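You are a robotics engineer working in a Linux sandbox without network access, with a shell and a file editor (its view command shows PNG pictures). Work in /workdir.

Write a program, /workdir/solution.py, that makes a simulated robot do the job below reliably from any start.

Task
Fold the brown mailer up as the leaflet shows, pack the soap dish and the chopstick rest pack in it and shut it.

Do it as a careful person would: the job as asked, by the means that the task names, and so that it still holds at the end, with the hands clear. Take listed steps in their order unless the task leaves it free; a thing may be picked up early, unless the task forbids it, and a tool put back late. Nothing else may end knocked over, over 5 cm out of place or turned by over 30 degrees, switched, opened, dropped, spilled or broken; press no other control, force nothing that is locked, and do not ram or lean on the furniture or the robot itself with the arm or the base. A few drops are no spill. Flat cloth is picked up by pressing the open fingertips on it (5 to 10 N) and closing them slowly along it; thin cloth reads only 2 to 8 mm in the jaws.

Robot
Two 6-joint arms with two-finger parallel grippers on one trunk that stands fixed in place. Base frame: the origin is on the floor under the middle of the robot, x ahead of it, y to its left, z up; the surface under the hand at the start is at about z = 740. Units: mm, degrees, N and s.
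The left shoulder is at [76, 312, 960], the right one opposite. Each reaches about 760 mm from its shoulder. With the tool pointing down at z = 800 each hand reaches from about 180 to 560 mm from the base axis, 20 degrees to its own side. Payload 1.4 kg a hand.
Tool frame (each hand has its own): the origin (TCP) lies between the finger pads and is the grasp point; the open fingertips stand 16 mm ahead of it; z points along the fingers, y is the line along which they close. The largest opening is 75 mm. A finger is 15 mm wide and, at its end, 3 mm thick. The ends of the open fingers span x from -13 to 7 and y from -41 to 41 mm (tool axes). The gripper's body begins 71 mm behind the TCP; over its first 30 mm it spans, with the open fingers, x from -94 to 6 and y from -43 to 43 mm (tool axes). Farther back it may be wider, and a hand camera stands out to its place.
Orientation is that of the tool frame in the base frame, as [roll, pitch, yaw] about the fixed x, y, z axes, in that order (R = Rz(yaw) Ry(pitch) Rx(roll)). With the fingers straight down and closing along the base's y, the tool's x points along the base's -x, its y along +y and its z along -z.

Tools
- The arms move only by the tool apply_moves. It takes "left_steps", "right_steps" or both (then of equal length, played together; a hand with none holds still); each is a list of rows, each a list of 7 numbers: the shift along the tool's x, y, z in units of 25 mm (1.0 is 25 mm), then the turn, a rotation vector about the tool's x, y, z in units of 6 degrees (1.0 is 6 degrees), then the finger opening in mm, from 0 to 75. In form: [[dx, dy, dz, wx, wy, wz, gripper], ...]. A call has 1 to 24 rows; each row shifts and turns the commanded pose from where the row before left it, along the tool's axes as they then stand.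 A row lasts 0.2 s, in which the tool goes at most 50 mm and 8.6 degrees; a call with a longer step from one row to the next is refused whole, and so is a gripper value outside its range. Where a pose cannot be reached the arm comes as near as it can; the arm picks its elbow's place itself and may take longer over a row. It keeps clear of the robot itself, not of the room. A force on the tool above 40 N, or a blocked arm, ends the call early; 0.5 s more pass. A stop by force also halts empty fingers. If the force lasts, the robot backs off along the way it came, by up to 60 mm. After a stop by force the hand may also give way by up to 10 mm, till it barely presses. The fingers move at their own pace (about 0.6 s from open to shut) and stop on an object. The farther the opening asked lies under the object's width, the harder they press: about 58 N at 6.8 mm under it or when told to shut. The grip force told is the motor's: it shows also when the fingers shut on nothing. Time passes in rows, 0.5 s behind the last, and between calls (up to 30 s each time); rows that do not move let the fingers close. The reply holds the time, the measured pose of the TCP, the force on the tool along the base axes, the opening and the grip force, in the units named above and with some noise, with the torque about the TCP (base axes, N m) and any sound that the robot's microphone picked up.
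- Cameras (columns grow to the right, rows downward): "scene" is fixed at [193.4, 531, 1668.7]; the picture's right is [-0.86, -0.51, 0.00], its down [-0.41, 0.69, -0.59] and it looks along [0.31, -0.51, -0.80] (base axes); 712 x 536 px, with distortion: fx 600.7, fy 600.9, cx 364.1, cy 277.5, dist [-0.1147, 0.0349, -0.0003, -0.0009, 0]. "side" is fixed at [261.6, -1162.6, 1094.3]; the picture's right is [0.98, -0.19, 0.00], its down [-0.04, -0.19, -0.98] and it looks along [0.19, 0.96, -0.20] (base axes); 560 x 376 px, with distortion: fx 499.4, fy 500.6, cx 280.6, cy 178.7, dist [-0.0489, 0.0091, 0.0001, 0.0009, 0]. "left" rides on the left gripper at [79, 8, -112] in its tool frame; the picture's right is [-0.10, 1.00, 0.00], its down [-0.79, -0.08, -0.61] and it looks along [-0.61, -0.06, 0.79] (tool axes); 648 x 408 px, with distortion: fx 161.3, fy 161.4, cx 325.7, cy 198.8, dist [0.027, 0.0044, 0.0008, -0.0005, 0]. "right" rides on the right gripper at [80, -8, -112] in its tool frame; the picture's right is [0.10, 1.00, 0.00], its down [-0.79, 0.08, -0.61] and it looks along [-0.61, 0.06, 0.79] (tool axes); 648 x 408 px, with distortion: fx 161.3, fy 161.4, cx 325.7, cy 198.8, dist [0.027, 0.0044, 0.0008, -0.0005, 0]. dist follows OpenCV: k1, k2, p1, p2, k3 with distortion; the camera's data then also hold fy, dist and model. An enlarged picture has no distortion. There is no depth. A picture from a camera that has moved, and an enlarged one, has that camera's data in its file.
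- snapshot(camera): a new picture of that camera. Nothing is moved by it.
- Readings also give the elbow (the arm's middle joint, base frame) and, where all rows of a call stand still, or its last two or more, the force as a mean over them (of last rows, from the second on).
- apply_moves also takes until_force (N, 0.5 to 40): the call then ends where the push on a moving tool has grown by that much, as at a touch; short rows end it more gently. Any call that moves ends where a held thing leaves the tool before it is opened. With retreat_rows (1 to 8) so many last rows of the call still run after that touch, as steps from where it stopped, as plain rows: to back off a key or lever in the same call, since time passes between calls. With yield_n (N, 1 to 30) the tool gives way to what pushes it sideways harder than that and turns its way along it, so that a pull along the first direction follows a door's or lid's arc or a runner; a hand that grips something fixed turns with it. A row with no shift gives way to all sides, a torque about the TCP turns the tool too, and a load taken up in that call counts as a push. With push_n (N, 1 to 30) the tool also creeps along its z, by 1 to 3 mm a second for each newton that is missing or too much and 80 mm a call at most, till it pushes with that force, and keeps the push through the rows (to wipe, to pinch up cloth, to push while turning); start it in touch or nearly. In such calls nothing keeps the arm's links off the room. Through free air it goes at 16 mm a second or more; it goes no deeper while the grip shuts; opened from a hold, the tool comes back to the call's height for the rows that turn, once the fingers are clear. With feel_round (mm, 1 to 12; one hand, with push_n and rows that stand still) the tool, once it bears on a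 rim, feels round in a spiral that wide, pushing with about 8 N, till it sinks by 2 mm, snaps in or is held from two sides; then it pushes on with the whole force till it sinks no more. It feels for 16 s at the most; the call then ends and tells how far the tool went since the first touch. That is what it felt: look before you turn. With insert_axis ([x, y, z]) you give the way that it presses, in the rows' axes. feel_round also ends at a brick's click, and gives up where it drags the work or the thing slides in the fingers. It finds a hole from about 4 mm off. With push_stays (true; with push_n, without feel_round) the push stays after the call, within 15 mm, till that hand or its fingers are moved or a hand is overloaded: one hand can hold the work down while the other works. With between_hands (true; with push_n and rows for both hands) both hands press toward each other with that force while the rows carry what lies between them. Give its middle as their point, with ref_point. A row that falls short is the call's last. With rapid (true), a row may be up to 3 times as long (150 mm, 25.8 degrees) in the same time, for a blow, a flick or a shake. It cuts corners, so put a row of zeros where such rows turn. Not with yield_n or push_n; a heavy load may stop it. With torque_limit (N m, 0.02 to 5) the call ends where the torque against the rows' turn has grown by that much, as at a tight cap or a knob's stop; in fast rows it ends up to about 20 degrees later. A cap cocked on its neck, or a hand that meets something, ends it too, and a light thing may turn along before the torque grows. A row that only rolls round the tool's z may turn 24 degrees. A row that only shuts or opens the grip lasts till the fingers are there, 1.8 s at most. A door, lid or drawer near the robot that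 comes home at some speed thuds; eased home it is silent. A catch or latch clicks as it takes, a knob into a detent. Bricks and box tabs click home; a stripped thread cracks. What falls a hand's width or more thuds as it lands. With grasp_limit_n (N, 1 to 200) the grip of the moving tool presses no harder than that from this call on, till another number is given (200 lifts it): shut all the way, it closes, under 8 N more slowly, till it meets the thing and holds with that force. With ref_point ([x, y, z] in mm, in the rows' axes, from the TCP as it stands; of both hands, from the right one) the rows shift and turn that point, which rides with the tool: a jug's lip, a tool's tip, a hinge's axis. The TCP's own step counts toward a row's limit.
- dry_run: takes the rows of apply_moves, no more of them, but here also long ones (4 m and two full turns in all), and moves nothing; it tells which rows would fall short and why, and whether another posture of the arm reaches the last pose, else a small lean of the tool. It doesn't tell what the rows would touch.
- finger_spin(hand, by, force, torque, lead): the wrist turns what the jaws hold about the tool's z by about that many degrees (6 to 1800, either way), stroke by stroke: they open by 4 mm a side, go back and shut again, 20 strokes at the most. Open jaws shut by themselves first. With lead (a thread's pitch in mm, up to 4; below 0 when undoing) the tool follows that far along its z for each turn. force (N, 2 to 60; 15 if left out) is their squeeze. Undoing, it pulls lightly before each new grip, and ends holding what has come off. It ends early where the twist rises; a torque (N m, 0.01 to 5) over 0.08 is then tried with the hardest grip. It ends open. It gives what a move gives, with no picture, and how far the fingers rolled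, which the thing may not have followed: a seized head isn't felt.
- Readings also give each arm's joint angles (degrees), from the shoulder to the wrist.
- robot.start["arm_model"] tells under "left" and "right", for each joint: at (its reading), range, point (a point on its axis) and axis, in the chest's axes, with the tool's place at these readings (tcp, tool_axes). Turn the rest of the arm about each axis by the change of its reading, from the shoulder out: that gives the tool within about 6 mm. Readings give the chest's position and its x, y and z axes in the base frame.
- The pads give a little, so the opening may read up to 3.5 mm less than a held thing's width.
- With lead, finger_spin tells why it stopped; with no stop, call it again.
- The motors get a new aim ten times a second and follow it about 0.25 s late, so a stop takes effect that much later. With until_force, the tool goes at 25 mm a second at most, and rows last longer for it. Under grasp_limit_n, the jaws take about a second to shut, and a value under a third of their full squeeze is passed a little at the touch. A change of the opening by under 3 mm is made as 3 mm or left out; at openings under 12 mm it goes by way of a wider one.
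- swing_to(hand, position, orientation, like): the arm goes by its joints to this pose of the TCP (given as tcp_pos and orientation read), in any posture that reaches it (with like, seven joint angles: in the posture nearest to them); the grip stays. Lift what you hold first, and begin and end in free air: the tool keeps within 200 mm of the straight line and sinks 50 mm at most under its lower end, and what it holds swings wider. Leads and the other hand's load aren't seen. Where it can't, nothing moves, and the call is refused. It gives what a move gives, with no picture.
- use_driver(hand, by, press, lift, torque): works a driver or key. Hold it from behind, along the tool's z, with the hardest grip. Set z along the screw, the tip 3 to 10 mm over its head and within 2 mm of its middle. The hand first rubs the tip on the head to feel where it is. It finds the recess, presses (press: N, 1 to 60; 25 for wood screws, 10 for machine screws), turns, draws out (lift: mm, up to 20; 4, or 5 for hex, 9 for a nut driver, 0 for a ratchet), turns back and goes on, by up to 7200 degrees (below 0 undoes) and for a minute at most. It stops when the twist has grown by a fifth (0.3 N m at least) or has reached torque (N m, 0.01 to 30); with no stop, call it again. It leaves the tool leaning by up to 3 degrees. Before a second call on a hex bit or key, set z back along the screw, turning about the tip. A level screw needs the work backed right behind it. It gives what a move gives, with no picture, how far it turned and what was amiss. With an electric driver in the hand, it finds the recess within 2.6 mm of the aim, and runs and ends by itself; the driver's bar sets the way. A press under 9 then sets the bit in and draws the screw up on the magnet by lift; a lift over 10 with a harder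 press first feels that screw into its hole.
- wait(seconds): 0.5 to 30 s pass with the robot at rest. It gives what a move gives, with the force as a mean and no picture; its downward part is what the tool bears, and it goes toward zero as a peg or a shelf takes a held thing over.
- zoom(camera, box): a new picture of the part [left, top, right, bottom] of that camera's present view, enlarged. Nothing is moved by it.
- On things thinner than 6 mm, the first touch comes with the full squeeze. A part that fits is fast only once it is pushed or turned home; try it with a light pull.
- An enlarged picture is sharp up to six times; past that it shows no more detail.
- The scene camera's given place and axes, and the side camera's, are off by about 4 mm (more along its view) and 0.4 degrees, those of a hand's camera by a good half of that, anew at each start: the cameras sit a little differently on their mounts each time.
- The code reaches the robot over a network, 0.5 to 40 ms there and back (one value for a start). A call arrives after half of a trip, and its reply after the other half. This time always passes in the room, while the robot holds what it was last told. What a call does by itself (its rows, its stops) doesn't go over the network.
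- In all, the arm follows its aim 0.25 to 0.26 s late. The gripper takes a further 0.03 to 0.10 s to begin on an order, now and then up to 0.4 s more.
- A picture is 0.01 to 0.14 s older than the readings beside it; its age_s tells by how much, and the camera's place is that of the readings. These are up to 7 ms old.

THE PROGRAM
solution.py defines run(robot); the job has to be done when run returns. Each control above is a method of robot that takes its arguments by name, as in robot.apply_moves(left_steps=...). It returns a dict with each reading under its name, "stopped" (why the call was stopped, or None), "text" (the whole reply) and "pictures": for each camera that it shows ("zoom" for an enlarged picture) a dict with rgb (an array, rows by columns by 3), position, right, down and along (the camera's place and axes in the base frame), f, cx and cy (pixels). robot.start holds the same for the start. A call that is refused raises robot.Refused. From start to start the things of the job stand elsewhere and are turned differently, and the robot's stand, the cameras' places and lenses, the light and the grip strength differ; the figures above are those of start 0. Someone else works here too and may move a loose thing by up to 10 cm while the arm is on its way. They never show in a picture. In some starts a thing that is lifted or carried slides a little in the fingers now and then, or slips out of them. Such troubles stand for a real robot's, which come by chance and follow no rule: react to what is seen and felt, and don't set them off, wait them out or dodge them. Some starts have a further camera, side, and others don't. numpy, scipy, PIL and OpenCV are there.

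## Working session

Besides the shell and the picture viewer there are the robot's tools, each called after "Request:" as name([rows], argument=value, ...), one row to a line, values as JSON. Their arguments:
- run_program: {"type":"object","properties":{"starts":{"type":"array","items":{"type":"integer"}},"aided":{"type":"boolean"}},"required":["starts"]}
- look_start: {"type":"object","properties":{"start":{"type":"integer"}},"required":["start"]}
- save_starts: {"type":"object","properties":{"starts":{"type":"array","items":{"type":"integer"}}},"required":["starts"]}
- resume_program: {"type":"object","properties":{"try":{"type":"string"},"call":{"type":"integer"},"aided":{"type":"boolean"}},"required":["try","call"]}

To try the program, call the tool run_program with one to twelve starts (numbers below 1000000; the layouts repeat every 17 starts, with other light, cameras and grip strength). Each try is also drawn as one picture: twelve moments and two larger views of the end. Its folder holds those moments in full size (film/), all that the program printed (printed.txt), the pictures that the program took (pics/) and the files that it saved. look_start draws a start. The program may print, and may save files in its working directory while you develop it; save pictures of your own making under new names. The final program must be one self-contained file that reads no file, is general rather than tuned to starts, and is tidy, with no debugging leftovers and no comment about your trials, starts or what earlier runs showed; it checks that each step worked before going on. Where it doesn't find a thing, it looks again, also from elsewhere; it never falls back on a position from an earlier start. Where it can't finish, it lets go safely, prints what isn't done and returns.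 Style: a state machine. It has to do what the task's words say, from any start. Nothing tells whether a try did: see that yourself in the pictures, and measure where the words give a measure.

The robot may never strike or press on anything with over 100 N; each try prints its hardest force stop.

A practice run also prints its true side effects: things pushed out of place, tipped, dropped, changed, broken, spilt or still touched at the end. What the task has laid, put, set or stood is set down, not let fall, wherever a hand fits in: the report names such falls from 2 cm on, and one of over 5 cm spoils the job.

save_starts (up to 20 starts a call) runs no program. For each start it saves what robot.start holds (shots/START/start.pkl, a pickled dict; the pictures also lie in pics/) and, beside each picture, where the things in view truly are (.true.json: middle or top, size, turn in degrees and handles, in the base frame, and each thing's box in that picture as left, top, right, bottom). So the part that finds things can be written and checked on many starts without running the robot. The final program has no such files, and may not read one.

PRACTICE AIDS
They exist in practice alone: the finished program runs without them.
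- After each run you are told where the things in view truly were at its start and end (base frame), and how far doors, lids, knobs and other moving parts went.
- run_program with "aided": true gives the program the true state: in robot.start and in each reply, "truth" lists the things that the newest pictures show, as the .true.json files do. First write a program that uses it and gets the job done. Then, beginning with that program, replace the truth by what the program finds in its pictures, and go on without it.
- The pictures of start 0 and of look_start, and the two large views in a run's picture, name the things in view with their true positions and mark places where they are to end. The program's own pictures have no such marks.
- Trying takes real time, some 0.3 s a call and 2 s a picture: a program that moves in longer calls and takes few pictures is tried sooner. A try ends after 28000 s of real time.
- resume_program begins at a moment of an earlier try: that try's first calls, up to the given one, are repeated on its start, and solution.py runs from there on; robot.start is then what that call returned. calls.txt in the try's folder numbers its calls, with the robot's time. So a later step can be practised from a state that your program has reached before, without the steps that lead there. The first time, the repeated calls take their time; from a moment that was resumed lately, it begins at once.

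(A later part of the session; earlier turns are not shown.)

Request:
run_program(starts=[37,17,18,24,26,28])

```text
start 37: the program ran to its end; ended at 799 s after 627 calls; force stops 0; side effects: none; picture: runs/093_start37/film.png
truly, at the start (base frame, mm): brown mailer middle [331.0, 100.0, 741.0], turned -117.0 degrees; soap dish middle [352.0, 438.0, 749.0], turned -134.0 degrees; brown mailer inside top [335.0, 99.0, 743.0], turned -117.0 degrees; chopstick rest pack middle [265.0, -170.0, 748.0], turned -35.0 degrees; brown mailer right outer wall middle [272.0, -14.0, 741.0], turned to -0.0 degrees (shut 90.0, open 0.0); brown mailer right wall top middle [257.0, -43.0, 741.0], turned to 0.0 degrees (shut 90.0, open 0.0); brown mailer right front ear middle [199.0, 33.0, 741.0], turned to -0.0 degrees (shut 90.0, open 0.0); brown mailer right inner wall middle [242.0, -72.0, 741.0], turned to 0.0 degrees (shut 90.0, open 0.0); brown mailer right back ear middle [352.0, -46.0, 741.0], turned to 0.0 degrees (shut 90.0, open 0.0); brown mailer front wall middle [254.0, 141.0, 741.0], turned to 0.0 degrees (shut 90.0, open 0.0); brown mailer back wall middle [409.0, 60.0, 741.0], turned to -0.0 degrees (shut 90.0, open 0.0); brown mailer left front ear middle [310.0, 247.0, 741.0], turned to -0.0 degrees (shut 90.0, open 0.0); brown mailer left inner wall middle [421.0, 273.0, 741.0], turned to 0.0 degrees (shut 90.0, open 0.0); brown mailer left wall top middle [406.0, 244.0, 741.0], turned to 0.0 degrees (shut 90.0, open 0.0); brown mailer left outer wall middle [391.0, 214.0, 741.0], turned to -0.0 degrees (shut 90.0, open 0.0); brown mailer right lid wing middle [436.0, -77.0, 741.0], turned to 0.0 degrees (shut 90.0, open 0.0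)
truly, at the end (base frame, mm): brown mailer middle [394.0, 6.0, 741.0], turned -91.0 degrees; soap dish middle [396.0, 39.0, 752.0], turned 180.0 degrees; brown mailer inside top [398.0, 6.0, 743.0], turned -91.0 degrees; chopstick rest pack middle [404.0, -28.0, 751.0], turned -1.0 degrees; brown mailer left wall top middle [395.0, 101.0, 801.0], turned to 92.8 degrees (shut 90.0, open 0.0); brown mailer right wall top middle [392.0, -89.0, 801.0], turned to 92.8 degrees (shut 90.0, open 0.0); brown mailer left front ear middle [362.0, 102.0, 771.0], turned to 90.0 degrees (shut 90.0, open 0.0); brown mailer left outer wall middle [395.0, 105.0, 772.0], turned to 89.6 degrees (shut 90.0, open 0.0); brown mailer right front ear middle [360.0, -88.0, 771.0], turned to 89.6 degrees (shut 90.0, open 0.0); brown mailer right outer wall middle [392.0, -92.0, 772.0], turned to 89.6 degrees (shut 90.0, open 0.0); brown mailer left inner wall middle [395.0, 98.0, 772.0], turned to 86.5 degrees (shut 90.0, open 0.0); brown mailer left lid wing middle [395.0, 91.0, 777.0], turned to 95.7 degrees (shut 90.0, open 0.0); brown mailer right inner wall middle [392.0, -85.0, 772.0], turned to 86.5 degrees (shut 90.0, open 0.0); brown mailer left back ear middle [426.0, 101.0, 770.0], turned to 90.1 degrees (shut 90.0, open 0.0); brown mailer right lid wing middle [393.0, -79.0, 777.0], turned to 95.3 degrees (shut 90.0, open 0.0); brown mailer right back ear middle [424.0, -89.0, 770.0], turned to 89.5 degrees (shut 90.0, open 0.0)
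truly, parts that move: brown mailer right outer wall turns from 90 (shut) to 0 (open) degrees: -0 at the start, -0.1 to 90.6 on the way, 89.6 at the end; brown mailer right wall top turns from 90 (shut) to 0 (open) degrees: 0 at the start, -0.4 to 97.7 on the way, 92.8 at the end; brown mailer right front ear turns from 90 (shut) to 0 (open) degrees: -0 at the start, -27.8 to 171.9 on the way, 89.6 at the end; brown mailer right inner wall turns from 90 (shut) to 0 (open) degrees: 0 at the start, 0 to 106.6 on the way, 86.5 at the end; brown mailer right back ear turns from 90 (shut) to 0 (open) degrees: 0 at the start, -61.3 to 159.3 on the way, 89.5 at the end; brown mailer front wall turns from 90 (shut) to 0 (open) degrees: 0 at the start, 0 to 147.9 on the way, 89.2 at the end; brown mailer back wall turns from 90 (shut) to 0 (open) degrees: -0 at the start, -0 to 157 on the way, 91.2 at the end; brown mailer left front ear turns from 90 (shut) to 0 (open) degrees: -0 at the start, -27.8 to 171 on the way, 90 at the end
real 1291 ==None 627

start 17: the program ran to its end; ended at 878 s after 693 calls; force stops 0; side effects: none; picture: runs/093_start17/film.png
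truly, at the start (base frame, mm): brown mailer middle [444.0, 57.0, 741.0], turned -72.0 degrees; soap dish middle [617.0, 342.0, 749.0], turned -66.0 degrees; brown mailer inside top [448.0, 58.0, 743.0], turned -72.0 degrees; chopstick rest pack middle [515.0, -277.0, 748.0], turned -124.0 degrees; brown mailer left front ear middle [325.0, 144.0, 741.0], turned to -0.0 degrees (shut 90.0, open 0.0); brown mailer left outer wall middle [404.0, 179.0, 741.0], turned to -0.0 degrees (shut 90.0, open 0.0); brown mailer left wall top middle [393.0, 210.0, 741.0], turned to 0.0 degrees (shut 90.0, open 0.0); brown mailer left inner wall middle [383.0, 241.0, 741.0], turned to 0.0 degrees (shut 90.0, open 0.0); brown mailer left back ear middle [488.0, 198.0, 741.0], turned to 0.0 degrees (shut 90.0, open 0.0); brown mailer front wall middle [362.0, 29.0, 741.0], turned to 0.0 degrees (shut 90.0, open 0.0); brown mailer back wall middle [528.0, 84.0, 741.0], turned to -0.0 degrees (shut 90.0, open 0.0); brown mailer left lid wing middle [575.0, 215.0, 741.0], turned to 0.0 degrees (shut 90.0, open 0.0); brown mailer right front ear middle [400.0, -85.0, 741.0], turned to -0.0 degrees (shut 90.0, open 0.0); brown mailer lid middle [609.0, 111.0, 741.0], turned to -0.0 degrees (shut 90.0, open 0.0); brown mailer right outer wall middle [485.0, -65.0, 741.0], turned to -0.0 degrees (shut 90.0, open 0.0); brown mailer right back ear middle [564.0, -30.0, 741.0], turned to 0.0 degrees (shut 90.0, open 0.0)
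truly, at the end (base frame, mm): brown mailer middle [400.0, -4.0, 741.0], turned -90.0 degrees; soap dish middle [407.0, 28.0, 752.0], turned -179.0 degrees; brown mailer inside top [404.0, -4.0, 743.0], turned -90.0 degrees; chopstick rest pack middle [414.0, -37.0, 751.0], turned -179.0 degrees; brown mailer right wall top middle [401.0, -99.0, 801.0], turned to 92.7 degrees (shut 90.0, open 0.0); brown mailer left wall top middle [400.0, 92.0, 801.0], turned to 92.8 degrees (shut 90.0, open 0.0); brown mailer right front ear middle [369.0, -99.0, 771.0], turned to 89.7 degrees (shut 90.0, open 0.0); brown mailer left front ear middle [367.0, 91.0, 771.0], turned to 90.0 degrees (shut 90.0, open 0.0); brown mailer right outer wall middle [401.0, -102.0, 772.0], turned to 89.6 degrees (shut 90.0, open 0.0); brown mailer left outer wall middle [400.0, 95.0, 772.0], turned to 89.6 degrees (shut 90.0, open 0.0); brown mailer right inner wall middle [401.0, -95.0, 772.0], turned to 86.6 degrees (shut 90.0, open 0.0); brown mailer left inner wall middle [400.0, 88.0, 772.0], turned to 86.5 degrees (shut 90.0, open 0.0); brown mailer right lid wing middle [402.0, -88.0, 777.0], turned to 96.4 degrees (shut 90.0, open 0.0); brown mailer left lid wing middle [400.0, 81.0, 777.0], turned to 96.0 degrees (shut 90.0, open 0.0); brown mailer right back ear middle [433.0, -99.0, 770.0], turned to 89.5 degrees (shut 90.0, open 0.0); brown mailer left back ear middle [431.0, 91.0, 770.0], turned to 90.1 degrees (shut 90.0, open 0.0)
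truly, parts that move: brown mailer left front ear turns from 90 (shut) to 0 (open) degrees: -0 at the start, -27.9 to 170.2 on the way, 90 at the end; brown mailer left outer wall turns from 90 (shut) to 0 (open) degrees: -0 at the start, -0.2 to 90.6 on the way, 89.6 at the end; brown mailer left wall top turns from 90 (shut) to 0 (open) degrees: 0 at the start, -0.3 to 98 on the way, 92.8 at the end; brown mailer left inner wall turns from 90 (shut) to 0 (open) degrees: 0 at the start, 0 to 111.7 on the way, 86.5 at the end; brown mailer left back ear turns from 90 (shut) to 0 (open) degrees: 0 at the start, -57.5 to 164 on the way, 90.1 at the end; brown mailer front wall turns from 90 (shut) to 0 (open) degrees: 0 at the start, 0 to 148.5 on the way, 89.2 at the end; brown mailer back wall turns from 90 (shut) to 0 (open) degrees: -0 at the start, -0 to 156.1 on the way, 91.2 at the end; brown mailer left lid wing turns from 90 (shut) to 0 (open) degrees: 0 at the start, 0 to 172 on the way, 96 at the end
real 1400 ==None 693

start 18: the program ran to its end; ended at 905 s after 742 calls; force stops 0; side effects: none; picture: runs/093_start18/film.png
truly, at the start (base frame, mm): brown mailer middle [334.0, 83.0, 741.0], turned -93.0 degrees; soap dish middle [587.0, 351.0, 749.0], turned -81.0 degrees; brown mailer inside top [338.0, 83.0, 743.0], turned -93.0 degrees; chopstick rest pack middle [560.0, -179.0, 748.0], turned 108.0 degrees; brown mailer left inner wall middle [342.0, 278.0, 741.0], turned to 0.0 degrees (shut 90.0, open 0.0); brown mailer left wall top middle [341.0, 245.0, 741.0], turned to 0.0 degrees (shut 90.0, open 0.0); brown mailer right inner wall middle [325.0, -111.0, 741.0], turned to 0.0 degrees (shut 90.0, open 0.0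); brown mailer left outer wall middle [339.0, 212.0, 741.0], turned to -0.0 degrees (shut 90.0, open 0.0); brown mailer left front ear middle [253.0, 207.0, 741.0], turned to -0.0 degrees (shut 90.0, open 0.0); brown mailer right wall top middle [327.0, -79.0, 741.0], turned to 0.0 degrees (shut 90.0, open 0.0)
truly, at the end (base frame, mm): brown mailer middle [404.0, 0.0, 741.0], turned -90.0 degrees; soap dish middle [412.0, 34.0, 752.0], turned 180.0 degrees; brown mailer inside top [408.0, 0.0, 743.0], turned -90.0 degrees; chopstick rest pack middle [416.0, -33.0, 751.0], turned 0.0 degrees; brown mailer right wall top middle [404.0, -95.0, 801.0], turned to 90.9 degrees (shut 90.0, open 0.0); brown mailer left wall top middle [405.0, 96.0, 801.0], turned to 93.6 degrees (shut 90.0, open 0.0); brown mailer right front ear middle [372.0, -95.0, 771.0], turned to 89.7 degrees (shut 90.0, open 0.0); brown mailer left front ear middle [372.0, 96.0, 771.0], turned to 89.8 degrees (shut 90.0, open 0.0); brown mailer right outer wall middle [404.0, -98.0, 772.0], turned to 89.5 degrees (shut 90.0, open 0.0); brown mailer left outer wall middle [405.0, 99.0, 772.0], turned to 89.6 degrees (shut 90.0, open 0.0); brown mailer right inner wall middle [404.0, -91.0, 772.0], turned to 88.4 degrees (shut 90.0, open 0.0); brown mailer left inner wall middle [405.0, 92.0, 772.0], turned to 85.7 degrees (shut 90.0, open 0.0); brown mailer right lid wing middle [405.0, -84.0, 777.0], turned to 96.2 degrees (shut 90.0, open 0.0); brown mailer left lid wing middle [405.0, 85.0, 777.0], turned to 96.3 degrees (shut 90.0, open 0.0); brown mailer right back ear middle [436.0, -95.0, 770.0], turned to 89.5 degrees (shut 90.0, open 0.0); brown mailer left back ear middle [436.0, 95.0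, 770.0], turned to 89.8 degrees (shut 90.0, open 0.0)
truly, parts that move: brown mailer left inner wall turns from 90 (shut) to 0 (open) degrees: 0 at the start, 0 to 108.5 on the way, 85.7 at the end; brown mailer left wall top turns from 90 (shut) to 0 (open) degrees: 0 at the start, -0.3 to 97.9 on the way, 93.6 at the end; brown mailer right inner wall turns from 90 (shut) to 0 (open) degrees: 0 at the start, 0 to 109.9 on the way, 88.4 at the end; brown mailer left outer wall turns from 90 (shut) to 0 (open) degrees: -0 at the start, -0.1 to 90.7 on the way, 89.6 at the end; brown mailer left front ear turns from 90 (shut) to 0 (open) degrees: -0 at the start, -21.1 to 172 on the way, 89.8 at the end; brown mailer right wall top turns from 90 (shut) to 0 (open) degrees: 0 at the start, 0 to 92.1 on the way, 90.9 at the end; brown mailer left back ear turns from 90 (shut) to 0 (open) degrees: 0 at the start, -59.3 to 162.4 on the way, 89.8 at the end; brown mailer left lid wing turns from 90 (shut) to 0 (open) degrees: 0 at the start, 0 to 172 on the way, 96.3 at the end
real 1438 ==None 742

start 24: the program ran to its end; ended at 829 s after 637 calls; force stops 0; side effects: none; picture: runs/093_start24/film.png
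truly, at the start (base frame, mm): brown mailer middle [425.0, 58.0, 741.0], turned -51.0 degrees; soap dish middle [484.0, 369.0, 749.0], turned 174.0 degrees; brown mailer inside top [428.0, 60.0, 743.0], turned -51.0 degrees; chopstick rest pack middle [447.0, -269.0, 748.0], turned 27.0 degrees; brown mailer left inner wall middle [303.0, 209.0, 741.0], turned to 0.0 degrees (shut 90.0, open 0.0); brown mailer left wall top middle [323.0, 184.0, 741.0], turned to 0.0 degrees (shut 90.0, open 0.0); brown mailer left back ear middle [416.0, 206.0, 741.0], turned to 0.0 degrees (shut 90.0, open 0.0); brown mailer left lid wing middle [492.0, 252.0, 741.0], turned to 0.0 degrees (shut 90.0, open 0.0); brown mailer left outer wall middle [344.0, 158.0, 741.0], turned to -0.0 degrees (shut 90.0, open 0.0)
truly, at the end (base frame, mm): brown mailer middle [400.0, -6.0, 741.0], turned -91.0 degrees; soap dish middle [409.0, 30.0, 752.0], turned 179.0 degrees; brown mailer inside top [404.0, -7.0, 743.0], turned -91.0 degrees; chopstick rest pack middle [409.0, -39.0, 751.0], turned -1.0 degrees; brown mailer right wall top middle [397.0, -102.0, 801.0], turned to 92.7 degrees (shut 90.0, open 0.0); brown mailer right front ear middle [365.0, -101.0, 771.0], turned to 89.7 degrees (shut 90.0, open 0.0); brown mailer left wall top middle [402.0, 89.0, 801.0], turned to 91.7 degrees (shut 90.0, open 0.0); brown mailer right outer wall middle [397.0, -105.0, 772.0], turned to 89.6 degrees (shut 90.0, open 0.0); brown mailer left front ear middle [369.0, 89.0, 771.0], turned to 89.6 degrees (shut 90.0, open 0.0); brown mailer right inner wall middle [398.0, -98.0, 772.0], turned to 86.6 degrees (shut 90.0, open 0.0); brown mailer left outer wall middle [402.0, 92.0, 772.0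], turned to 89.5 degrees (shut 90.0, open 0.0); brown mailer right lid wing middle [398.0, -91.0, 777.0], turned to 96.4 degrees (shut 90.0, open 0.0); brown mailer right back ear middle [429.0, -102.0, 770.0], turned to 89.5 degrees (shut 90.0, open 0.0); brown mailer left inner wall middle [402.0, 85.0, 772.0], turned to 87.6 degrees (shut 90.0, open 0.0); brown mailer left lid wing middle [402.0, 78.0, 777.0], turned to 96.3 degrees (shut 90.0, open 0.0); brown mailer left back ear middle [433.0, 88.0, 770.0], turned to 89.5 degrees (shut 90.0, open 0.0)
truly, parts that move: brown mailer left inner wall turns from 90 (shut) to 0 (open) degrees: 0 at the start, 0 to 110.9 on the way, 87.6 at the end; brown mailer left wall top turns from 90 (shut) to 0 (open) degrees: 0 at the start, 0 to 98.4 on the way, 91.7 at the end; brown mailer left back ear turns from 90 (shut) to 0 (open) degrees: 0 at the start, -59.6 to 158 on the way, 89.5 at the end; brown mailer left lid wing turns from 90 (shut) to 0 (open) degrees: 0 at the start, -0.1 to 172 on the way, 96.3 at the end; brown mailer left outer wall turns from 90 (shut) to 0 (open) degrees: -0 at the start, -0 to 90.6 on the way, 89.5 at the end; brown mailer left front ear turns from 90 (shut) to 0 (open) degrees: -0 at the start, -30 to 172 on the way, 89.6 at the end; brown mailer right front ear turns from 90 (shut) to 0 (open) degrees: -0 at the start, -30 to 172 on the way, 89.7 at the end; brown mailer back wall turns from 90 (shut) to 0 (open) degrees: -0 at the start, -0 to 156.6 on the way, 91.2 at the end
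real 1352 ==None 637

start 26: the program ran to its end; ended at 834 s after 650 calls; force stops 0; side effects: none; picture: runs/093_start26/film.png
truly, at the start (base frame, mm): brown mailer middle [455.0, 39.0, 741.0], turned 38.0 degrees; soap dish middle [605.0, 314.0, 749.0], turned -15.0 degrees; brown mailer inside top [453.0, 42.0, 743.0], turned 38.0 degrees; chopstick rest pack middle [463.0, -280.0, 748.0], turned -60.0 degrees; brown mailer tuck flap middle [296.0, 240.0, 741.0], turned to -0.0 degrees (shut 90.0, open 0.0); brown mailer right lid wing middle [433.0, 244.0, 741.0], turned to 0.0 degrees (shut 90.0, open 0.0); brown mailer lid middle [348.0, 175.0, 741.0], turned to -0.0 degrees (shut 90.0, open 0.0)
truly, at the end (base frame, mm): brown mailer middle [401.0, 1.0, 741.0], turned -88.0 degrees; soap dish middle [408.0, 36.0, 752.0], turned 2.0 degrees; brown mailer inside top [405.0, 2.0, 743.0], turned -88.0 degrees; chopstick rest pack middle [413.0, -31.0, 751.0], turned -1.0 degrees; brown mailer right wall top middle [404.0, -94.0, 801.0], turned to 92.7 degrees (shut 90.0, open 0.0); brown mailer left wall top middle [398.0, 97.0, 801.0], turned to 92.8 degrees (shut 90.0, open 0.0); brown mailer right front ear middle [372.0, -94.0, 771.0], turned to 89.8 degrees (shut 90.0, open 0.0); brown mailer left front ear middle [366.0, 95.0, 771.0], turned to 90.0 degrees (shut 90.0, open 0.0); brown mailer right outer wall middle [404.0, -97.0, 772.0], turned to 89.6 degrees (shut 90.0, open 0.0); brown mailer left outer wall middle [398.0, 100.0, 772.0], turned to 89.6 degrees (shut 90.0, open 0.0); brown mailer right inner wall middle [404.0, -90.0, 772.0], turned to 86.6 degrees (shut 90.0, open 0.0); brown mailer left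 inner wall middle [399.0, 93.0, 772.0], turned to 86.5 degrees (shut 90.0, open 0.0); brown mailer right lid wing middle [404.0, -83.0, 777.0], turned to 96.3 degrees (shut 90.0, open 0.0); brown mailer left lid wing middle [399.0, 86.0, 777.0], turned to 95.8 degrees (shut 90.0, open 0.0); brown mailer right back ear middle [436.0, -93.0, 770.0], turned to 89.5 degrees (shut 90.0, open 0.0); brown mailer left back ear middle [430.0, 97.0, 770.0], turned to 90.1 degrees (shut 90.0, open 0.0)
truly, parts that move: brown mailer tuck flap turns from 90 (shut) to 0 (open) degrees: -0 at the start, -0 to 108.9 on the way, 88.5 at the end; brown mailer right lid wing turns from 90 (shut) to 0 (open) degrees: 0 at the start, 0 to 172 on the way, 96.3 at the end; brown mailer lid turns from 90 (shut) to 0 (open) degrees: -0 at the start, -45.8 to 91.1 on the way, 91.1 at the end; brown mailer left lid wing turns from 90 (shut) to 0 (open) degrees: 0 at the start, 0 to 172 on the way, 95.8 at the end; brown mailer right back ear turns from 90 (shut) to 0 (open) degrees: 0 at the start, -58.8 to 162.2 on the way, 89.5 at the end; brown mailer back wall turns from 90 (shut) to 0 (open) degrees: -0 at the start, -0 to 156.4 on the way, 91.2 at the end; brown mailer left inner wall turns from 90 (shut) to 0 (open) degrees: 0 at the start, 0 to 104.6 on the way, 86.5 at the end; brown mailer left front ear turns from 90 (shut) to 0 (open) degrees: -0 at the start, -30.6 to 171 on the way, 90 at the end
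real 1356 ==None 650

start 28: the program ran to its end; ended at 844 s after 653 calls; force stops 0; side effects: none; picture: runs/093_start28/film.png
truly, at the start (base frame, mm): brown mailer middle [400.0, -46.0, 741.0], turned -75.0 degrees; soap dish middle [439.0, 338.0, 749.0], turned 105.0 degrees; brown mailer inside top [404.0, -45.0, 743.0], turned -75.0 degrees; chopstick rest pack middle [465.0, -348.0, 748.0], turned -175.0 degrees; brown mailer left inner wall middle [350.0, 142.0, 741.0], turned to 0.0 degrees (shut 90.0, open 0.0); brown mailer left wall top middle [359.0, 111.0, 741.0], turned to 0.0 degrees (shut 90.0, open 0.0); brown mailer left outer wall middle [367.0, 78.0, 741.0], turned to -0.0 degrees (shut 90.0, open 0.0); brown mailer left front ear middle [286.0, 48.0, 741.0], turned to -0.0 degrees (shut 90.0, open 0.0); brown mailer left back ear middle [453.0, 93.0, 741.0], turned to 0.0 degrees (shut 90.0, open 0.0); brown mailer front wall middle [316.0, -68.0, 741.0], turned to 0.0 degrees (shut 90.0, open 0.0); brown mailer back wall middle [485.0, -23.0, 741.0], turned to -0.0 degrees (shut 90.0, open 0.0); brown mailer left lid wing middle [541.0, 104.0, 741.0], turned to 0.0 degrees (shut 90.0, open 0.0); brown mailer lid middle [568.0, -1.0, 741.0], turned to -0.0 degrees (shut 90.0, open 0.0); brown mailer right front ear middle [348.0, -184.0, 741.0], turned to -0.0 degrees (shut 90.0, open 0.0); brown mailer right outer wall middle [433.0, -170.0, 741.0], turned to -0.0 degrees (shut 90.0, open 0.0); brown mailer right back ear middle [515.0, -140.0, 741.0], turned to 0.0 degrees (shut 90.0, open 0.0)
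truly, at the end (base frame, mm): brown mailer middle [411.0, -2.0, 741.0], turned -88.0 degrees; soap dish middle [413.0, 28.0, 752.0], turned 3.0 degrees; brown mailer inside top [415.0, -2.0, 743.0], turned -88.0 degrees; chopstick rest pack middle [422.0, -38.0, 751.0], turned -180.0 degrees; brown mailer left wall top middle [408.0, 93.0, 801.0], turned to 93.2 degrees (shut 90.0, open 0.0); brown mailer right wall top middle [414.0, -97.0, 801.0], turned to 92.6 degrees (shut 90.0, open 0.0); brown mailer left front ear middle [376.0, 92.0, 770.0], turned to 90.0 degrees (shut 90.0, open 0.0); brown mailer right front ear middle [382.0, -98.0, 770.0], turned to 89.7 degrees (shut 90.0, open 0.0); brown mailer left outer wall middle [408.0, 97.0, 772.0], turned to 89.6 degrees (shut 90.0, open 0.0); brown mailer right outer wall middle [414.0, -100.0, 772.0], turned to 89.6 degrees (shut 90.0, open 0.0); brown mailer left inner wall middle [408.0, 90.0, 772.0], turned to 86.2 degrees (shut 90.0, open 0.0); brown mailer right inner wall middle [414.0, -93.0, 772.0], turned to 86.7 degrees (shut 90.0, open 0.0); brown mailer left lid wing middle [409.0, 83.0, 777.0], turned to 95.1 degrees (shut 90.0, open 0.0); brown mailer right lid wing middle [414.0, -86.0, 777.0], turned to 96.3 degrees (shut 90.0, open 0.0); brown mailer left back ear middle [440.0, 94.0, 770.0], turned to 90.0 degrees (shut 90.0, open 0.0); brown mailer right back ear middle [445.0, -96.0, 770.0], turned to 89.5 degrees (shut 90.0, open 0.0)
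truly, parts that move: brown mailer left inner wall turns from 90 (shut) to 0 (open) degrees: 0 at the start, 0 to 108.9 on the way, 86.2 at the end; brown mailer left wall top turns from 90 (shut) to 0 (open) degrees: 0 at the start, -0.4 to 98 on the way, 93.2 at the end; brown mailer left outer wall turns from 90 (shut) to 0 (open) degrees: -0 at the start, -0.1 to 90.7 on the way, 89.6 at the end; brown mailer left front ear turns from 90 (shut) to 0 (open) degrees: -0 at the start, -33.1 to 172 on the way, 90 at the end; brown mailer left back ear turns from 90 (shut) to 0 (open) degrees: 0 at the start, -60.9 to 168.3 on the way, 90 at the end; brown mailer front wall turns from 90 (shut) to 0 (open) degrees: 0 at the start, 0 to 149.6 on the way, 89.3 at the end; brown mailer back wall turns from 90 (shut) to 0 (open) degrees: -0 at the start, -0 to 157.1 on the way, 91 at the end; brown mailer left lid wing turns from 90 (shut) to 0 (open) degrees: 0 at the start, 0 to 172 on the way, 95.1 at the end
real 1346 ==None 653
```

```bash
cd /workdir && ./q 093; cat ends.py; ./ends.py 093
```

```text
## 093_start17 END None 693 lid=91 topR=None topL=None

## 093_start18 END None 742 lid=91 topR=None topL=None
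<clear_table 25> [78] chop None .21/.00 | [82] chop None | <raise_walls 262> ! 284 the left forearm leant on something, up to 5 N | <pack 591> [594] soap None .25/.00 .22/.00
## 093_start24 END None 637 lid=91 topR=None topL=None
<clear_table 25> [57] chop None .40/.62 .35/.56 .23/.37 | [61] chop None .28/.47 .28/.37 .25/.39
## 093_start26 END None 650 lid=91 topR=None topL=None

## 093_start28 END None 653 lid=91 topR=None topL=None

## 093_start37 END None 627 lid=92 topR=None topL=None

#!/usr/bin/env python3
"""ends.py run: the last fixed-camera close-up of each try"""
import sys,glob,cv2
from tools import sheet
ims=[];L=[]
for k in sys.argv[1:]:
  for d in sorted(glob.glob(f'runs/{k}*')):
    fs=sorted(glob.glob(d+'/pics/*zoom.png'),key=lambda f:int(f.split('/')[-1].split('_')[0]))
    if fs: ims.append(cv2.resize(cv2.imread(fs[-1])[...,::-1],(280,200),interpolation=cv2.INTER_AREA));L.append(d.split('start')[1])
sheet(ims,3 if len(ims)<=6 else 4,labels=L)
```

View /workdir/pics/m.png

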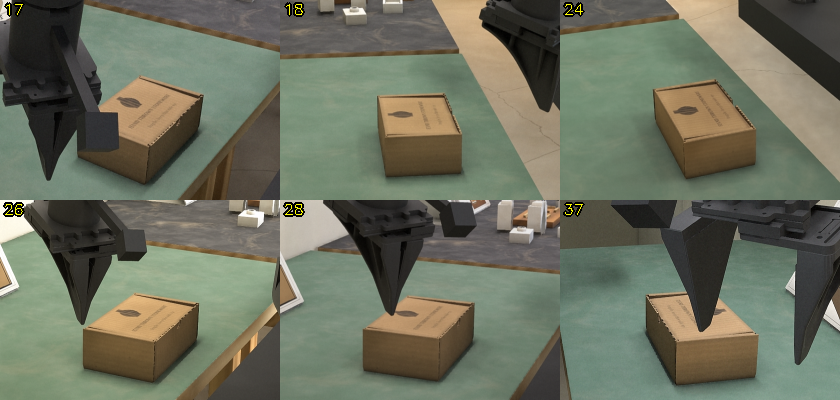

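```bash
cd /workdir; cp -r src src_093; ./o 093_start18 0 300 110; cat src/find.py
```

```text
==survey 0
==clear_table 25
[78] chop None .21/.00
[82] chop None
==place_blank 115
==lift_edges 199
[215] q.96.86 [386. 40.] -175 tuck=14
[231] q.95.81 [383. 49.] -174 tuck=33
[246] q.92.92 [383. 50.] -174 front=5
[262] q.91.76 [384. 45.] -175 front=19
==raise_walls 262
! 284 the left forearm leant on something, up to 5 N
[291] q.90.31 [383. 28.] -171 front=86 back=90 lid=-20 tuck=25 feR=-7 beR=-31 feL=-9 beL=-31
==place_box 291


CELL = 4.0
MAP = np.stack(np.meshgrid(np.arange(-60, 1000, CELL), np.arange(-760, 760, CELL), indexing="ij"), -1)


def from_above(view, z):
    """The view laid on the level z, cell by cell of the map, and where it shows that level."""
    points = np.column_stack([MAP.reshape(-1, 2), np.full(MAP[..., 0].size, z)])
    px, ok = in_sight(view, points, 1)
    smooth = cv2.GaussianBlur(view.rgb.astype(np.float32), (0, 0), 0.8)
    return sample(smooth, px.reshape(MAP.shape)), ok.reshape(MAP.shape[:2])


def is_table(rgb):
    tint = chroma(rgb)
    return (tint[..., 0] < -0.07) & (tint[..., 1] > 0) & (rgb.mean(-1) > 20)


def card_or_table(rgb):
    tint = chroma(rgb)
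    return 1.0 * ((tint[..., 0] > 0.06) & (tint[..., 1] > 0.2) & (tint.sum(-1) > 0.36) & (rgb.mean(-1) > 35)) - is_table(rgb)


def blueness(rgb):
    return -(chroma(rgb)[..., 1] + 0.06) / 0.2


def paleness(rgb):
    return 2.5 * np.log(rgb[..., 2] / GREEN[2] + 0.06) - 8 * np.linalg.norm(chroma(rgb) - (0.06, 0.13), axis=-1) + 0.7


# For each item: its size, how its colour is rated (from -1 to 1), and the height from which it shows that colour.
ITEMS = {"soap dish": (vec(94, 54, 18), blueness, 5), "chopstick rest pack": (vec(85, 48, 17), paleness, 17)}
BLOCK = np.array([(a, b, c) for a in (-0.5, 0.5) for b in (-0.5, 0.5) for c in (0, 1)])


def best_place(votes, inside, size, yaws, allowed):
    """The pose on the table at which a shape covers the most votes and its surroundings the fewest."""
    cells = np.stack(np.meshgrid(*[np.arange(-size, size + 1, CELL)] * 2, indexing="ij"), -1)
    best = (-np.inf, None)
    for yaw in yaws:
        shape = inside(cells @ rot(Z, yaw)[:2, :2]).astype(np.float32)
        width = 2 * round(math.sqrt(shape.sum()) / 16 + 2) + 1
        pattern = 2 * shape - cv2.dilate(shape, cv2.getStructuringElement(cv2.MORPH_ELLIPSE, (width, width)))
        score = cv2.filter2D(votes, -1, pattern / np.abs(pattern).sum(), borderType=cv2.BORDER_CONSTANT)
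        score[~allowed] = -np.inf
        at = np.unravel_index(np.argmax(score), score.shape)
        if score[at] > best[0]:
            best = (score[at], frame(rot(Z, yaw), (*MAP[at], TABLE)))
    return best


def vote(views, z, rating):
    """For each cell of the map, from 1 where the views show the thing to -1 where they show the table."""
    votes, count = np.zeros((2, *MAP.shape[:2]), np.float32)
    for view in views:
        rgb, seen = from_above(view, z)
        seen &= np.linalg.norm(MAP - view.pose[:2, 3], axis=-1) < 2.2 * (view.pose[2, 3] - z)
        votes += seen * np.clip(rating(rgb), -1, 1)
        count += seen
    return votes / np.maximum(count, 1)


def find_blank(views):
    """The flat blank's rough pose."""
    allowed = (MAP[..., 0] > 180) & (MAP[..., 0] < 700)
    votes = vote(views, TABLE + CARD, card_or_table)
    return Mailer(best_place(votes, lambda uv: panel_at(uv) >= 0, 320, range(-180, 180, 3), allowed)[1])


def relocate(view, mailer):
    """The rough pose of a partly folded mailer that has been moved, from its silhouette."""
    votes, before = vote([view], TABLE, card_or_table), from_above(view, TABLE)[1]
    cover(view, mailer.hulls(), 0)
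    shadow = (before & ~from_above(view, TABLE)[1]).astype(np.float32)
    centre = mailer.pose[:2, 3]
    allowed = np.linalg.norm(MAP - centre, axis=-1) < 200
    place = best_place(votes, lambda d: sample(shadow, ((d + centre - MAP[0, 0]) / CELL)[..., ::-1]) > 0.5,
                       400, range(-60, 61, 3), allowed)[1]
    return Mailer(place @ frame(rot(Z, mailer.yaw)), mailer.angles)


def find_margins(view, mailer):
    """Where the table begins, and where the free part of it ends at the leaflet (both along x)."""
    cover(view, mailer.hulls(), 4)
    rgb, seen = from_above(view, TABLE)
    x, y = MAP[..., 0], MAP[..., 1]
    table = ndimage.binary_opening(is_table(rgb) & seen, np.ones((3, 3))) & (np.abs(y) < 560) & (x > 160)
    edge = np.percentile(np.where(table, x, 999).min(0)[table.any(0)], 15)
    upright = ndimage.binary_opening(~is_table(rgb) & seen, np.ones((23, 23)))
    return edge, np.where(upright & (np.abs(y) < 330) & (x > edge + 300), x, 900).min()


def outline_support(view, corners):
    """Along a body's outline in the view, in pixels: how far it ends the thing that is sought, how far it is in sight, and its length."""
    hull = cv2.convexHull(view.project(corners).astype(np.float32))[:, 0]
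    sides = np.roll(hull, -1, 0) - hull
    lengths = np.linalg.norm(sides, axis=1, keepdims=True) + 1e-6
    px = hull + np.linspace(0.15, 0.85, 12)[:, None, None] * sides
    out = (1.5 + lengths.sum() / 200) * sides[:, ::-1] * (1, -1) / lengths
    free = sample(view.free, px + out) * np.all((px + out > 0) & (px + out < view.size), -1) * lengths[:, 0] / 12
    inside, outside = sample(view.thing, px - out), sample(view.thing, px + out)
    return np.sum(np.tanh(inside - outside) * np.clip(inside + 1, 0, 1) * free), free.sum(), lengths.sum()


def find_item(views, name, mailer, edge, far):
    """The pose of an item that lies on the table or on a flat part of the mailer, or None."""
    def placed(x):
        return rough @ frame(rot(Z, x[2]), (x[0], x[1], 0))

    def support(x):
        return np.array([outline_support(view, apply(placed(x), corners)) for view in seeing] + [(0, 0, 0)]).T

    size, rating, lowest = ITEMS[name]
    corners = np.maximum(BLOCK * size, (-99, -99, lowest))
    hulls = mailer.hulls()
    flat = [i for i, hull in enumerate(hulls) if hull[:, 2].max() < TABLE + 10]
    for view in views:
        cover(view, [beyond(hull, TABLE + size[2] + 4) for hull in hulls], 1)
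        view.thing = cv2.GaussianBlur(rating(cv2.GaussianBlur(view.rgb, (0, 0), 0.6)).astype(np.float32).clip(-2, 2), (0, 0), 0.9)
        view.free = (~view.covered).astype(np.float32)
    votes = ndimage.grey_closing(vote(views, TABLE + (lowest + size[2]) / 2, rating), 4)
    ahead, aside = MAP[..., 0], np.abs(MAP[..., 1])
    allowed = (ahead > edge) & (ahead < np.where(aside < 330, far - 45, 760)) & (aside < 640)
    allowed &= ndimage.uniform_filter(vote(views, TABLE, lambda rgb: 2 * np.abs(card_or_table(rgb)) - 1), 40) > -0.35
    found = [(0.75, None)]
    for _ in range(3):
        score, rough = best_place(votes, lambda uv: np.all(np.abs(uv) < size[:2] / 2 + 2, -1), 72, range(0, 180, 6), allowed)
        if score < 0.2:
            break
        rough[2, 3] += CARD * (panel_at((inv(mailer.pose) @ rough)[:2, 3]) in flat)
        seeing = [view for view in views if in_sight(view, apply(rough, corners))[1].sum() >= 3]
        simplex = np.vstack([np.zeros(3), 3 * np.eye(3)])
        best = optimize.minimize(lambda x: -support(x)[0].sum(), simplex[0], method="Nelder-Mead",
                                 options={"initial_simplex": simplex, "xatol": 0.1, "fatol": 0.05}).x
        borne, shown, whole = support(best)
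        found.append((np.max(borne / np.maximum(shown, 0.6 * whole).clip(50)) + max(score - 0.35, 0), placed(best)))
        FOUND.append(f'{score:.2f}/{found[-1][0]:.2f}'.replace('0.','.'))
        allowed &= np.linalg.norm(MAP - rough[:2, 3], axis=-1) > 60
    return max(found, key=lambda option: option[0])[1]
FOUND=[]
```

```bash
cd /workdir && python3 final.py && grep -n '#' solution.py | cut -c1-150 && grep -n 'print(\|open(\|truth\|pickle\|import' solution.py && python3 -m pyflakes solution.py 2>&1 | head
```

```text
unused: ['run']
1852 lines, longest 139
146:# ---- The mailer and the cameras ------------------------------------------------------------------
148:# The mailer, in its own frame: x along its length, y toward the lid, z up from the table.
207:GREEN = vec(103, 121, 101)    # the table's colour
254:# ---- Fitting the mailer to pictures --------------------------------------------------------------
258:FLAT = [15, 15, 0.01, 0.01, 0.01, 5]    # how far the pose of a mailer that lies on the table may be off
259:LIT_CARD = (0.18, 0.29)                 # the card's tint in full light; in the shade it is deeper
603:# ---- Moving the arms -----------------------------------------------------------------------------
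607:GIVE = np.degrees(1 / vec(80, 80, 80, 20, 20, 20))    # degrees that each joint yields to one N m
608:DRAG = vec(0.15, 0.45, 0.5, 0.3, 0.15, 0.25)          # degrees that each joint trails by friction
609:MIDDLE = vec(30, 40, 100, 50, 90, 0)                  # the joints' readings in the middle of the work
610:PLATE = ((-120, 160), (-430, 430), (785, 845))        # the extent of the robot's base plate
612:# Balls round the hand's camera, the wrist and the fingers' roots, from the fingertips.
914:# ---- Finding things ------------------------------------------------------------------------------
946:# For each item: its size, how its colour is rated (from -1 to 1), and the height from which it shows that colour.
1056:# ---- Skills --------------------------------------------------------------------------------------
1058:FULL = 200.0                      # the grip limit that means none
1059:CENTRE = frame(None, (0, 60, 0))  # the middle of the flat blank
1095:        self.fast = {}         # the creases that are locked, with their angles
1096:        self.carrier = None    # the arm that holds an item
1097:        self.slips = 0         # how often in a row an edge has not come up; each time another squeeze is tried
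1385:# ---- The state machine ---------------------------------------------------------------------------
1387:# How the lid may stand once it has been drawn down: shut, ajar, sprung open, or stopped by its wings.
1397:        self.locked = 0     # how many side walls are home
1398:        self.packed = {}    # the items that were seen well placed in the mailer, with their places in it
7:import collections
8:import contextlib
9:import copy
10:import itertools
11:import math
12:import re
14:import cv2
15:import numpy as np
16:from scipy import ndimage, optimize
17:from scipy.spatial.transform import Rotation
1844:            print(f"{state}: {trouble}")
1847:        print("The mailer is folded, packed and shut.")
1852:    print("Not done: " + ", ".join(steps[job.locked // 2 + len(job.packed) // 2:]))
python3.13: No module named pyflakes
```

```bash
cd /workdir && cp solution.py solution_094_final.py
```

```text
(no output)
```

Request:
run_program(starts=[29,30,32,1003,1004,1005,1006,1007,1008,1009,1010,1011])

```text
start 29: the program ran to its end; ended at 886 s after 702 calls; force stops 1, the hardest at 40 N; side effects: none; picture: runs/094_start29/film.png
truly, at the start (base frame, mm): brown mailer middle [384.0, -7.0, 741.0], turned -128.0 degrees; soap dish middle [530.0, 313.0, 749.0], turned 112.0 degrees; brown mailer inside top [387.0, -9.0, 743.0], turned -128.0 degrees; chopstick rest pack middle [433.0, -319.0, 748.0], turned 134.0 degrees; brown mailer right outer wall middle [306.0, -109.0, 741.0], turned to -0.0 degrees (shut 90.0, open 0.0); brown mailer right wall top middle [285.0, -135.0, 741.0], turned to 0.0 degrees (shut 90.0, open 0.0); brown mailer right inner wall middle [265.0, -161.0, 741.0], turned to 0.0 degrees (shut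 90.0, open 0.0); brown mailer right back ear middle [379.0, -155.0, 741.0], turned to 0.0 degrees (shut 90.0, open 0.0); brown mailer left front ear middle [389.0, 141.0, 741.0], turned to -0.0 degrees (shut 90.0, open 0.0); brown mailer front wall middle [315.0, 46.0, 741.0], turned to 0.0 degrees (shut 90.0, open 0.0); brown mailer right front ear middle [242.0, -50.0, 741.0], turned to -0.0 degrees (shut 90.0, open 0.0); brown mailer back wall middle [453.0, -60.0, 741.0], turned to -0.0 degrees (shut 90.0, open 0.0); brown mailer left outer wall middle [462.0, 95.0, 741.0], turned to -0.0 degrees (shut 90.0, open 0.0); brown mailer right lid wing middle [456.0, -200.0, 741.0], turned to 0.0 degrees (shut 90.0, open 0.0); brown mailer left wall top middle [483.0, 121.0, 741.0], turned to 0.0 degrees (shut 90.0, open 0.0); brown mailer left inner wall middle [503.0, 147.0, 741.0], turned to 0.0 degrees (shut 90.0, open 0.0)
truly, at the end (base frame, mm): brown mailer middle [395.0, -6.0, 741.0], turned -91.0 degrees; soap dish middle [401.0, 24.0, 752.0], turned -179.0 degrees; brown mailer inside top [399.0, -6.0, 743.0], turned -91.0 degrees; chopstick rest pack middle [404.0, -42.0, 751.0], turned -179.0 degrees; brown mailer right wall top middle [394.0, -101.0, 801.0], turned to 92.8 degrees (shut 90.0, open 0.0); brown mailer left wall top middle [396.0, 89.0, 801.0], turned to 93.5 degrees (shut 90.0, open 0.0); brown mailer right front ear middle [361.0, -101.0, 771.0], turned to 89.8 degrees (shut 90.0, open 0.0); brown mailer left front ear middle [363.0, 89.0, 771.0], turned to 90.0 degrees (shut 90.0, open 0.0); brown mailer right outer wall middle [394.0, -105.0, 772.0], turned to 89.6 degrees (shut 90.0, open 0.0); brown mailer left outer wall middle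 [396.0, 92.0, 772.0], turned to 89.6 degrees (shut 90.0, open 0.0); brown mailer right inner wall middle [394.0, -98.0, 772.0], turned to 86.5 degrees (shut 90.0, open 0.0); brown mailer left inner wall middle [396.0, 85.0, 772.0], turned to 85.8 degrees (shut 90.0, open 0.0); brown mailer right lid wing middle [394.0, -91.0, 778.0], turned to 96.4 degrees (shut 90.0, open 0.0); brown mailer left lid wing middle [396.0, 78.0, 778.0], turned to 96.4 degrees (shut 90.0, open 0.0); brown mailer right back ear middle [425.0, -102.0, 770.0], turned to 89.5 degrees (shut 90.0, open 0.0); brown mailer left back ear middle [427.0, 88.0, 770.0], turned to 90.0 degrees (shut 90.0, open 0.0)
truly, parts that move: brown mailer right outer wall turns from 90 (shut) to 0 (open) degrees: -0 at the start, -0.1 to 90.7 on the way, 89.6 at the end; brown mailer right wall top turns from 90 (shut) to 0 (open) degrees: 0 at the start, -0.1 to 97.9 on the way, 92.8 at the end; brown mailer right inner wall turns from 90 (shut) to 0 (open) degrees: 0 at the start, 0 to 108.6 on the way, 86.5 at the end; brown mailer right back ear turns from 90 (shut) to 0 (open) degrees: 0 at the start, -61.6 to 162.1 on the way, 89.5 at the end; brown mailer left front ear turns from 90 (shut) to 0 (open) degrees: -0 at the start, -37.1 to 172 on the way, 90 at the end; brown mailer front wall turns from 90 (shut) to 0 (open) degrees: 0 at the start, 0 to 150.5 on the way, 89.3 at the end; brown mailer right front ear turns from 90 (shut) to 0 (open) degrees: -0 at the start, -37.1 to 172 on the way, 89.8 at the end; brown mailer back wall turns from 90 (shut) to 0 (open) degrees: -0 at the start, -0 to 157.1 on the way, 91.1 at the end
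roll_side: stopped in row 14 (left hand): the force on the tool passed its limit at 40 N (the readings are from after the stop); the commanded pose is now the measured one
The mailer is folded, packed and shut.

start 30: the program ran to its end; ended at 186 s after 196 calls; force stops 0; side effects: post box is still touched; picture: runs/094_start30/film.png
truly, at the start (base frame, mm): brown mailer middle [323.0, -97.0, 741.0], turned -110.0 degrees; soap dish middle [337.0, 322.0, 749.0], turned -19.0 degrees; brown mailer inside top [326.0, -99.0, 743.0], turned -110.0 degrees; chopstick rest pack middle [506.0, -420.0, 748.0], turned 16.0 degrees; brown mailer left front ear middle [283.0, 45.0, 741.0], turned to -0.0 degrees (shut 90.0, open 0.0); brown mailer left outer wall middle [367.0, 23.0, 741.0], turned to -0.0 degrees (shut 90.0, open 0.0); brown mailer left wall top middle [378.0, 55.0, 741.0], turned to 0.0 degrees (shut 90.0, open 0.0); brown mailer right outer wall middle [279.0, -218.0, 741.0], turned to -0.0 degrees (shut 90.0, open 0.0); brown mailer left inner wall middle [389.0, 86.0, 741.0], turned to 0.0 degrees (shut 90.0, open 0.0); brown mailer right wall top middle [267.0, -249.0, 741.0], turned to 0.0 degrees (shut 90.0, open 0.0); brown mailer front wall middle [241.0, -67.0, 741.0], turned to 0.0 degrees (shut 90.0, open 0.0); brown mailer right front ear middle [200.0, -181.0, 741.0], turned to -0.0 degrees (shut 90.0, open 0.0); brown mailer right back ear middle [362.0, -240.0, 741.0], turned to 0.0 degrees (shut 90.0, open 0.0); brown mailer right inner wall middle [256.0, -280.0, 741.0], turned to 0.0 degrees (shut 90.0, open 0.0); brown mailer back wall middle [405.0, -127.0, 741.0], turned to -0.0 degrees (shut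 90.0, open 0.0); brown mailer left back ear middle [445.0, -14.0, 741.0], turned to 0.0 degrees (shut 90.0, open 0.0)
truly, at the end (base frame, mm): brown mailer middle [375.0, 51.0, 741.0], turned -176.0 degrees; soap dish middle [379.0, 463.0, 749.0], turned 1.0 degrees; brown mailer inside top [375.0, 47.0, 743.0], turned -176.0 degrees; chopstick rest pack middle [379.0, -464.0, 748.0], turned -1.0 degrees; brown mailer front wall middle [368.0, 138.0, 747.0], turned to 10.9 degrees (shut 90.0, open 0.0); brown mailer right front ear middle [248.0, 128.0, 747.0], turned to 0.0 degrees (shut 90.0, open 0.0); brown mailer right outer wall middle [247.0, 42.0, 742.0], turned to 0.1 degrees (shut 90.0, open 0.0); brown mailer right wall top middle [213.0, 40.0, 742.0], turned to -0.0 degrees (shut 90.0, open 0.0); brown mailer left front ear middle [489.0, 145.0, 747.0], turned to 0.0 degrees (shut 90.0, open 0.0); brown mailer back wall middle [381.0, -36.0, 742.0], turned to 0.0 degrees (shut 90.0, open 0.0); brown mailer right inner wall middle [181.0, 37.0, 742.0], turned to 0.0 degrees (shut 90.0, open 0.0); brown mailer left outer wall middle [503.0, 60.0, 742.0], turned to 0.1 degrees (shut 90.0, open 0.0); brown mailer right back ear middle [261.0, -43.0, 742.0], turned to 0.1 degrees (shut 90.0, open 0.0); brown mailer left wall top middle [536.0, 63.0, 742.0], turned to -0.0 degrees (shut 90.0, open 0.0); brown mailer left back ear middle [501.0, -26.0, 742.0], turned to 0.1 degrees (shut 90.0, open 0.0); brown mailer left inner wall middle [569.0, 65.0, 742.0], turned to -0.0 degrees (shut 90.0, open 0.0)
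truly, parts that move: brown mailer left front ear turns from 90 (shut) to 0 (open) degrees: -0 at the start, -0 to -0 on the way, 0 at the end; brown mailer left outer wall turns from 90 (shut) to 0 (open) degrees: -0 at the start, -0 to 0.1 on the way, 0.1 at the end; brown mailer left wall top turns from 90 (shut) to 0 (open) degrees: 0 at the start, 0 to 0 on the way, -0 at the end; brown mailer right outer wall turns from 90 (shut) to 0 (open) degrees: -0 at the start, -0 to 0.1 on the way, 0.1 at the end; brown mailer left inner wall turns from 90 (shut) to 0 (open) degrees: 0 at the start, 0 to 0 on the way, -0 at the end; brown mailer right wall top turns from 90 (shut) to 0 (open) degrees: 0 at the start, 0 to 0 on the way, -0 at the end; brown mailer front wall turns from 90 (shut) to 0 (open) degrees: 0 at the start, 0 to 10.9 on the way, 10.9 at the end; brown mailer right front ear turns from 90 (shut) to 0 (open) degrees: -0 at the start, -0 to -0 on the way, 0 at the end
lift_edges: a pose was out of reach
recover: a pose was out of reach
recover: a pose was out of reach
recover: a pose was out of reach
recover: a pose was out of reach
recover: a pose was out of reach
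recover: a pose was out of reach
recover: a pose was out of reach
recover: a pose was out of reach
Not done: folding the mailer, packing the items, shutting the lid

start 32: the program ran to its end; ended at 887 s after 710 calls; force stops 0; side effects: none; picture: runs/094_start32/film.png
truly, at the start (base frame, mm): brown mailer middle [308.0, -14.0, 741.0], turned -83.0 degrees; soap dish middle [432.0, 314.0, 749.0], turned 18.0 degrees; brown mailer inside top [312.0, -13.0, 743.0], turned -83.0 degrees; chopstick rest pack middle [316.0, -324.0, 748.0], turned 71.0 degrees; brown mailer right outer wall middle [323.0, -141.0, 741.0], turned to -0.0 degrees (shut 90.0, open 0.0); brown mailer right wall top middle [328.0, -174.0, 741.0], turned to 0.0 degrees (shut 90.0, open 0.0); brown mailer right front ear middle [237.0, -144.0, 741.0], turned to -0.0 degrees (shut 90.0, open 0.0); brown mailer right inner wall middle [332.0, -207.0, 741.0], turned to 0.0 degrees (shut 90.0, open 0.0); brown mailer right back ear middle [408.0, -123.0, 741.0], turned to 0.0 degrees (shut 90.0, open 0.0); brown mailer left outer wall middle [292.0, 114.0, 741.0], turned to -0.0 degrees (shut 90.0, open 0.0); brown mailer left front ear middle [208.0, 95.0, 741.0], turned to -0.0 degrees (shut 90.0, open 0.0); brown mailer left wall top middle [288.0, 147.0, 741.0], turned to 0.0 degrees (shut 90.0, open 0.0); brown mailer front wall middle [221.0, -24.0, 741.0], turned to 0.0 degrees (shut 90.0, open 0.0); brown mailer left inner wall middle [284.0, 179.0, 741.0], turned to 0.0 degrees (shut 90.0, open 0.0); brown mailer back wall middle [395.0, -3.0, 741.0], turned to -0.0 degrees (shut 90.0, open 0.0); brown mailer left back ear middle [379.0, 116.0, 741.0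], turned to 0.0 degrees (shut 90.0, open 0.0)
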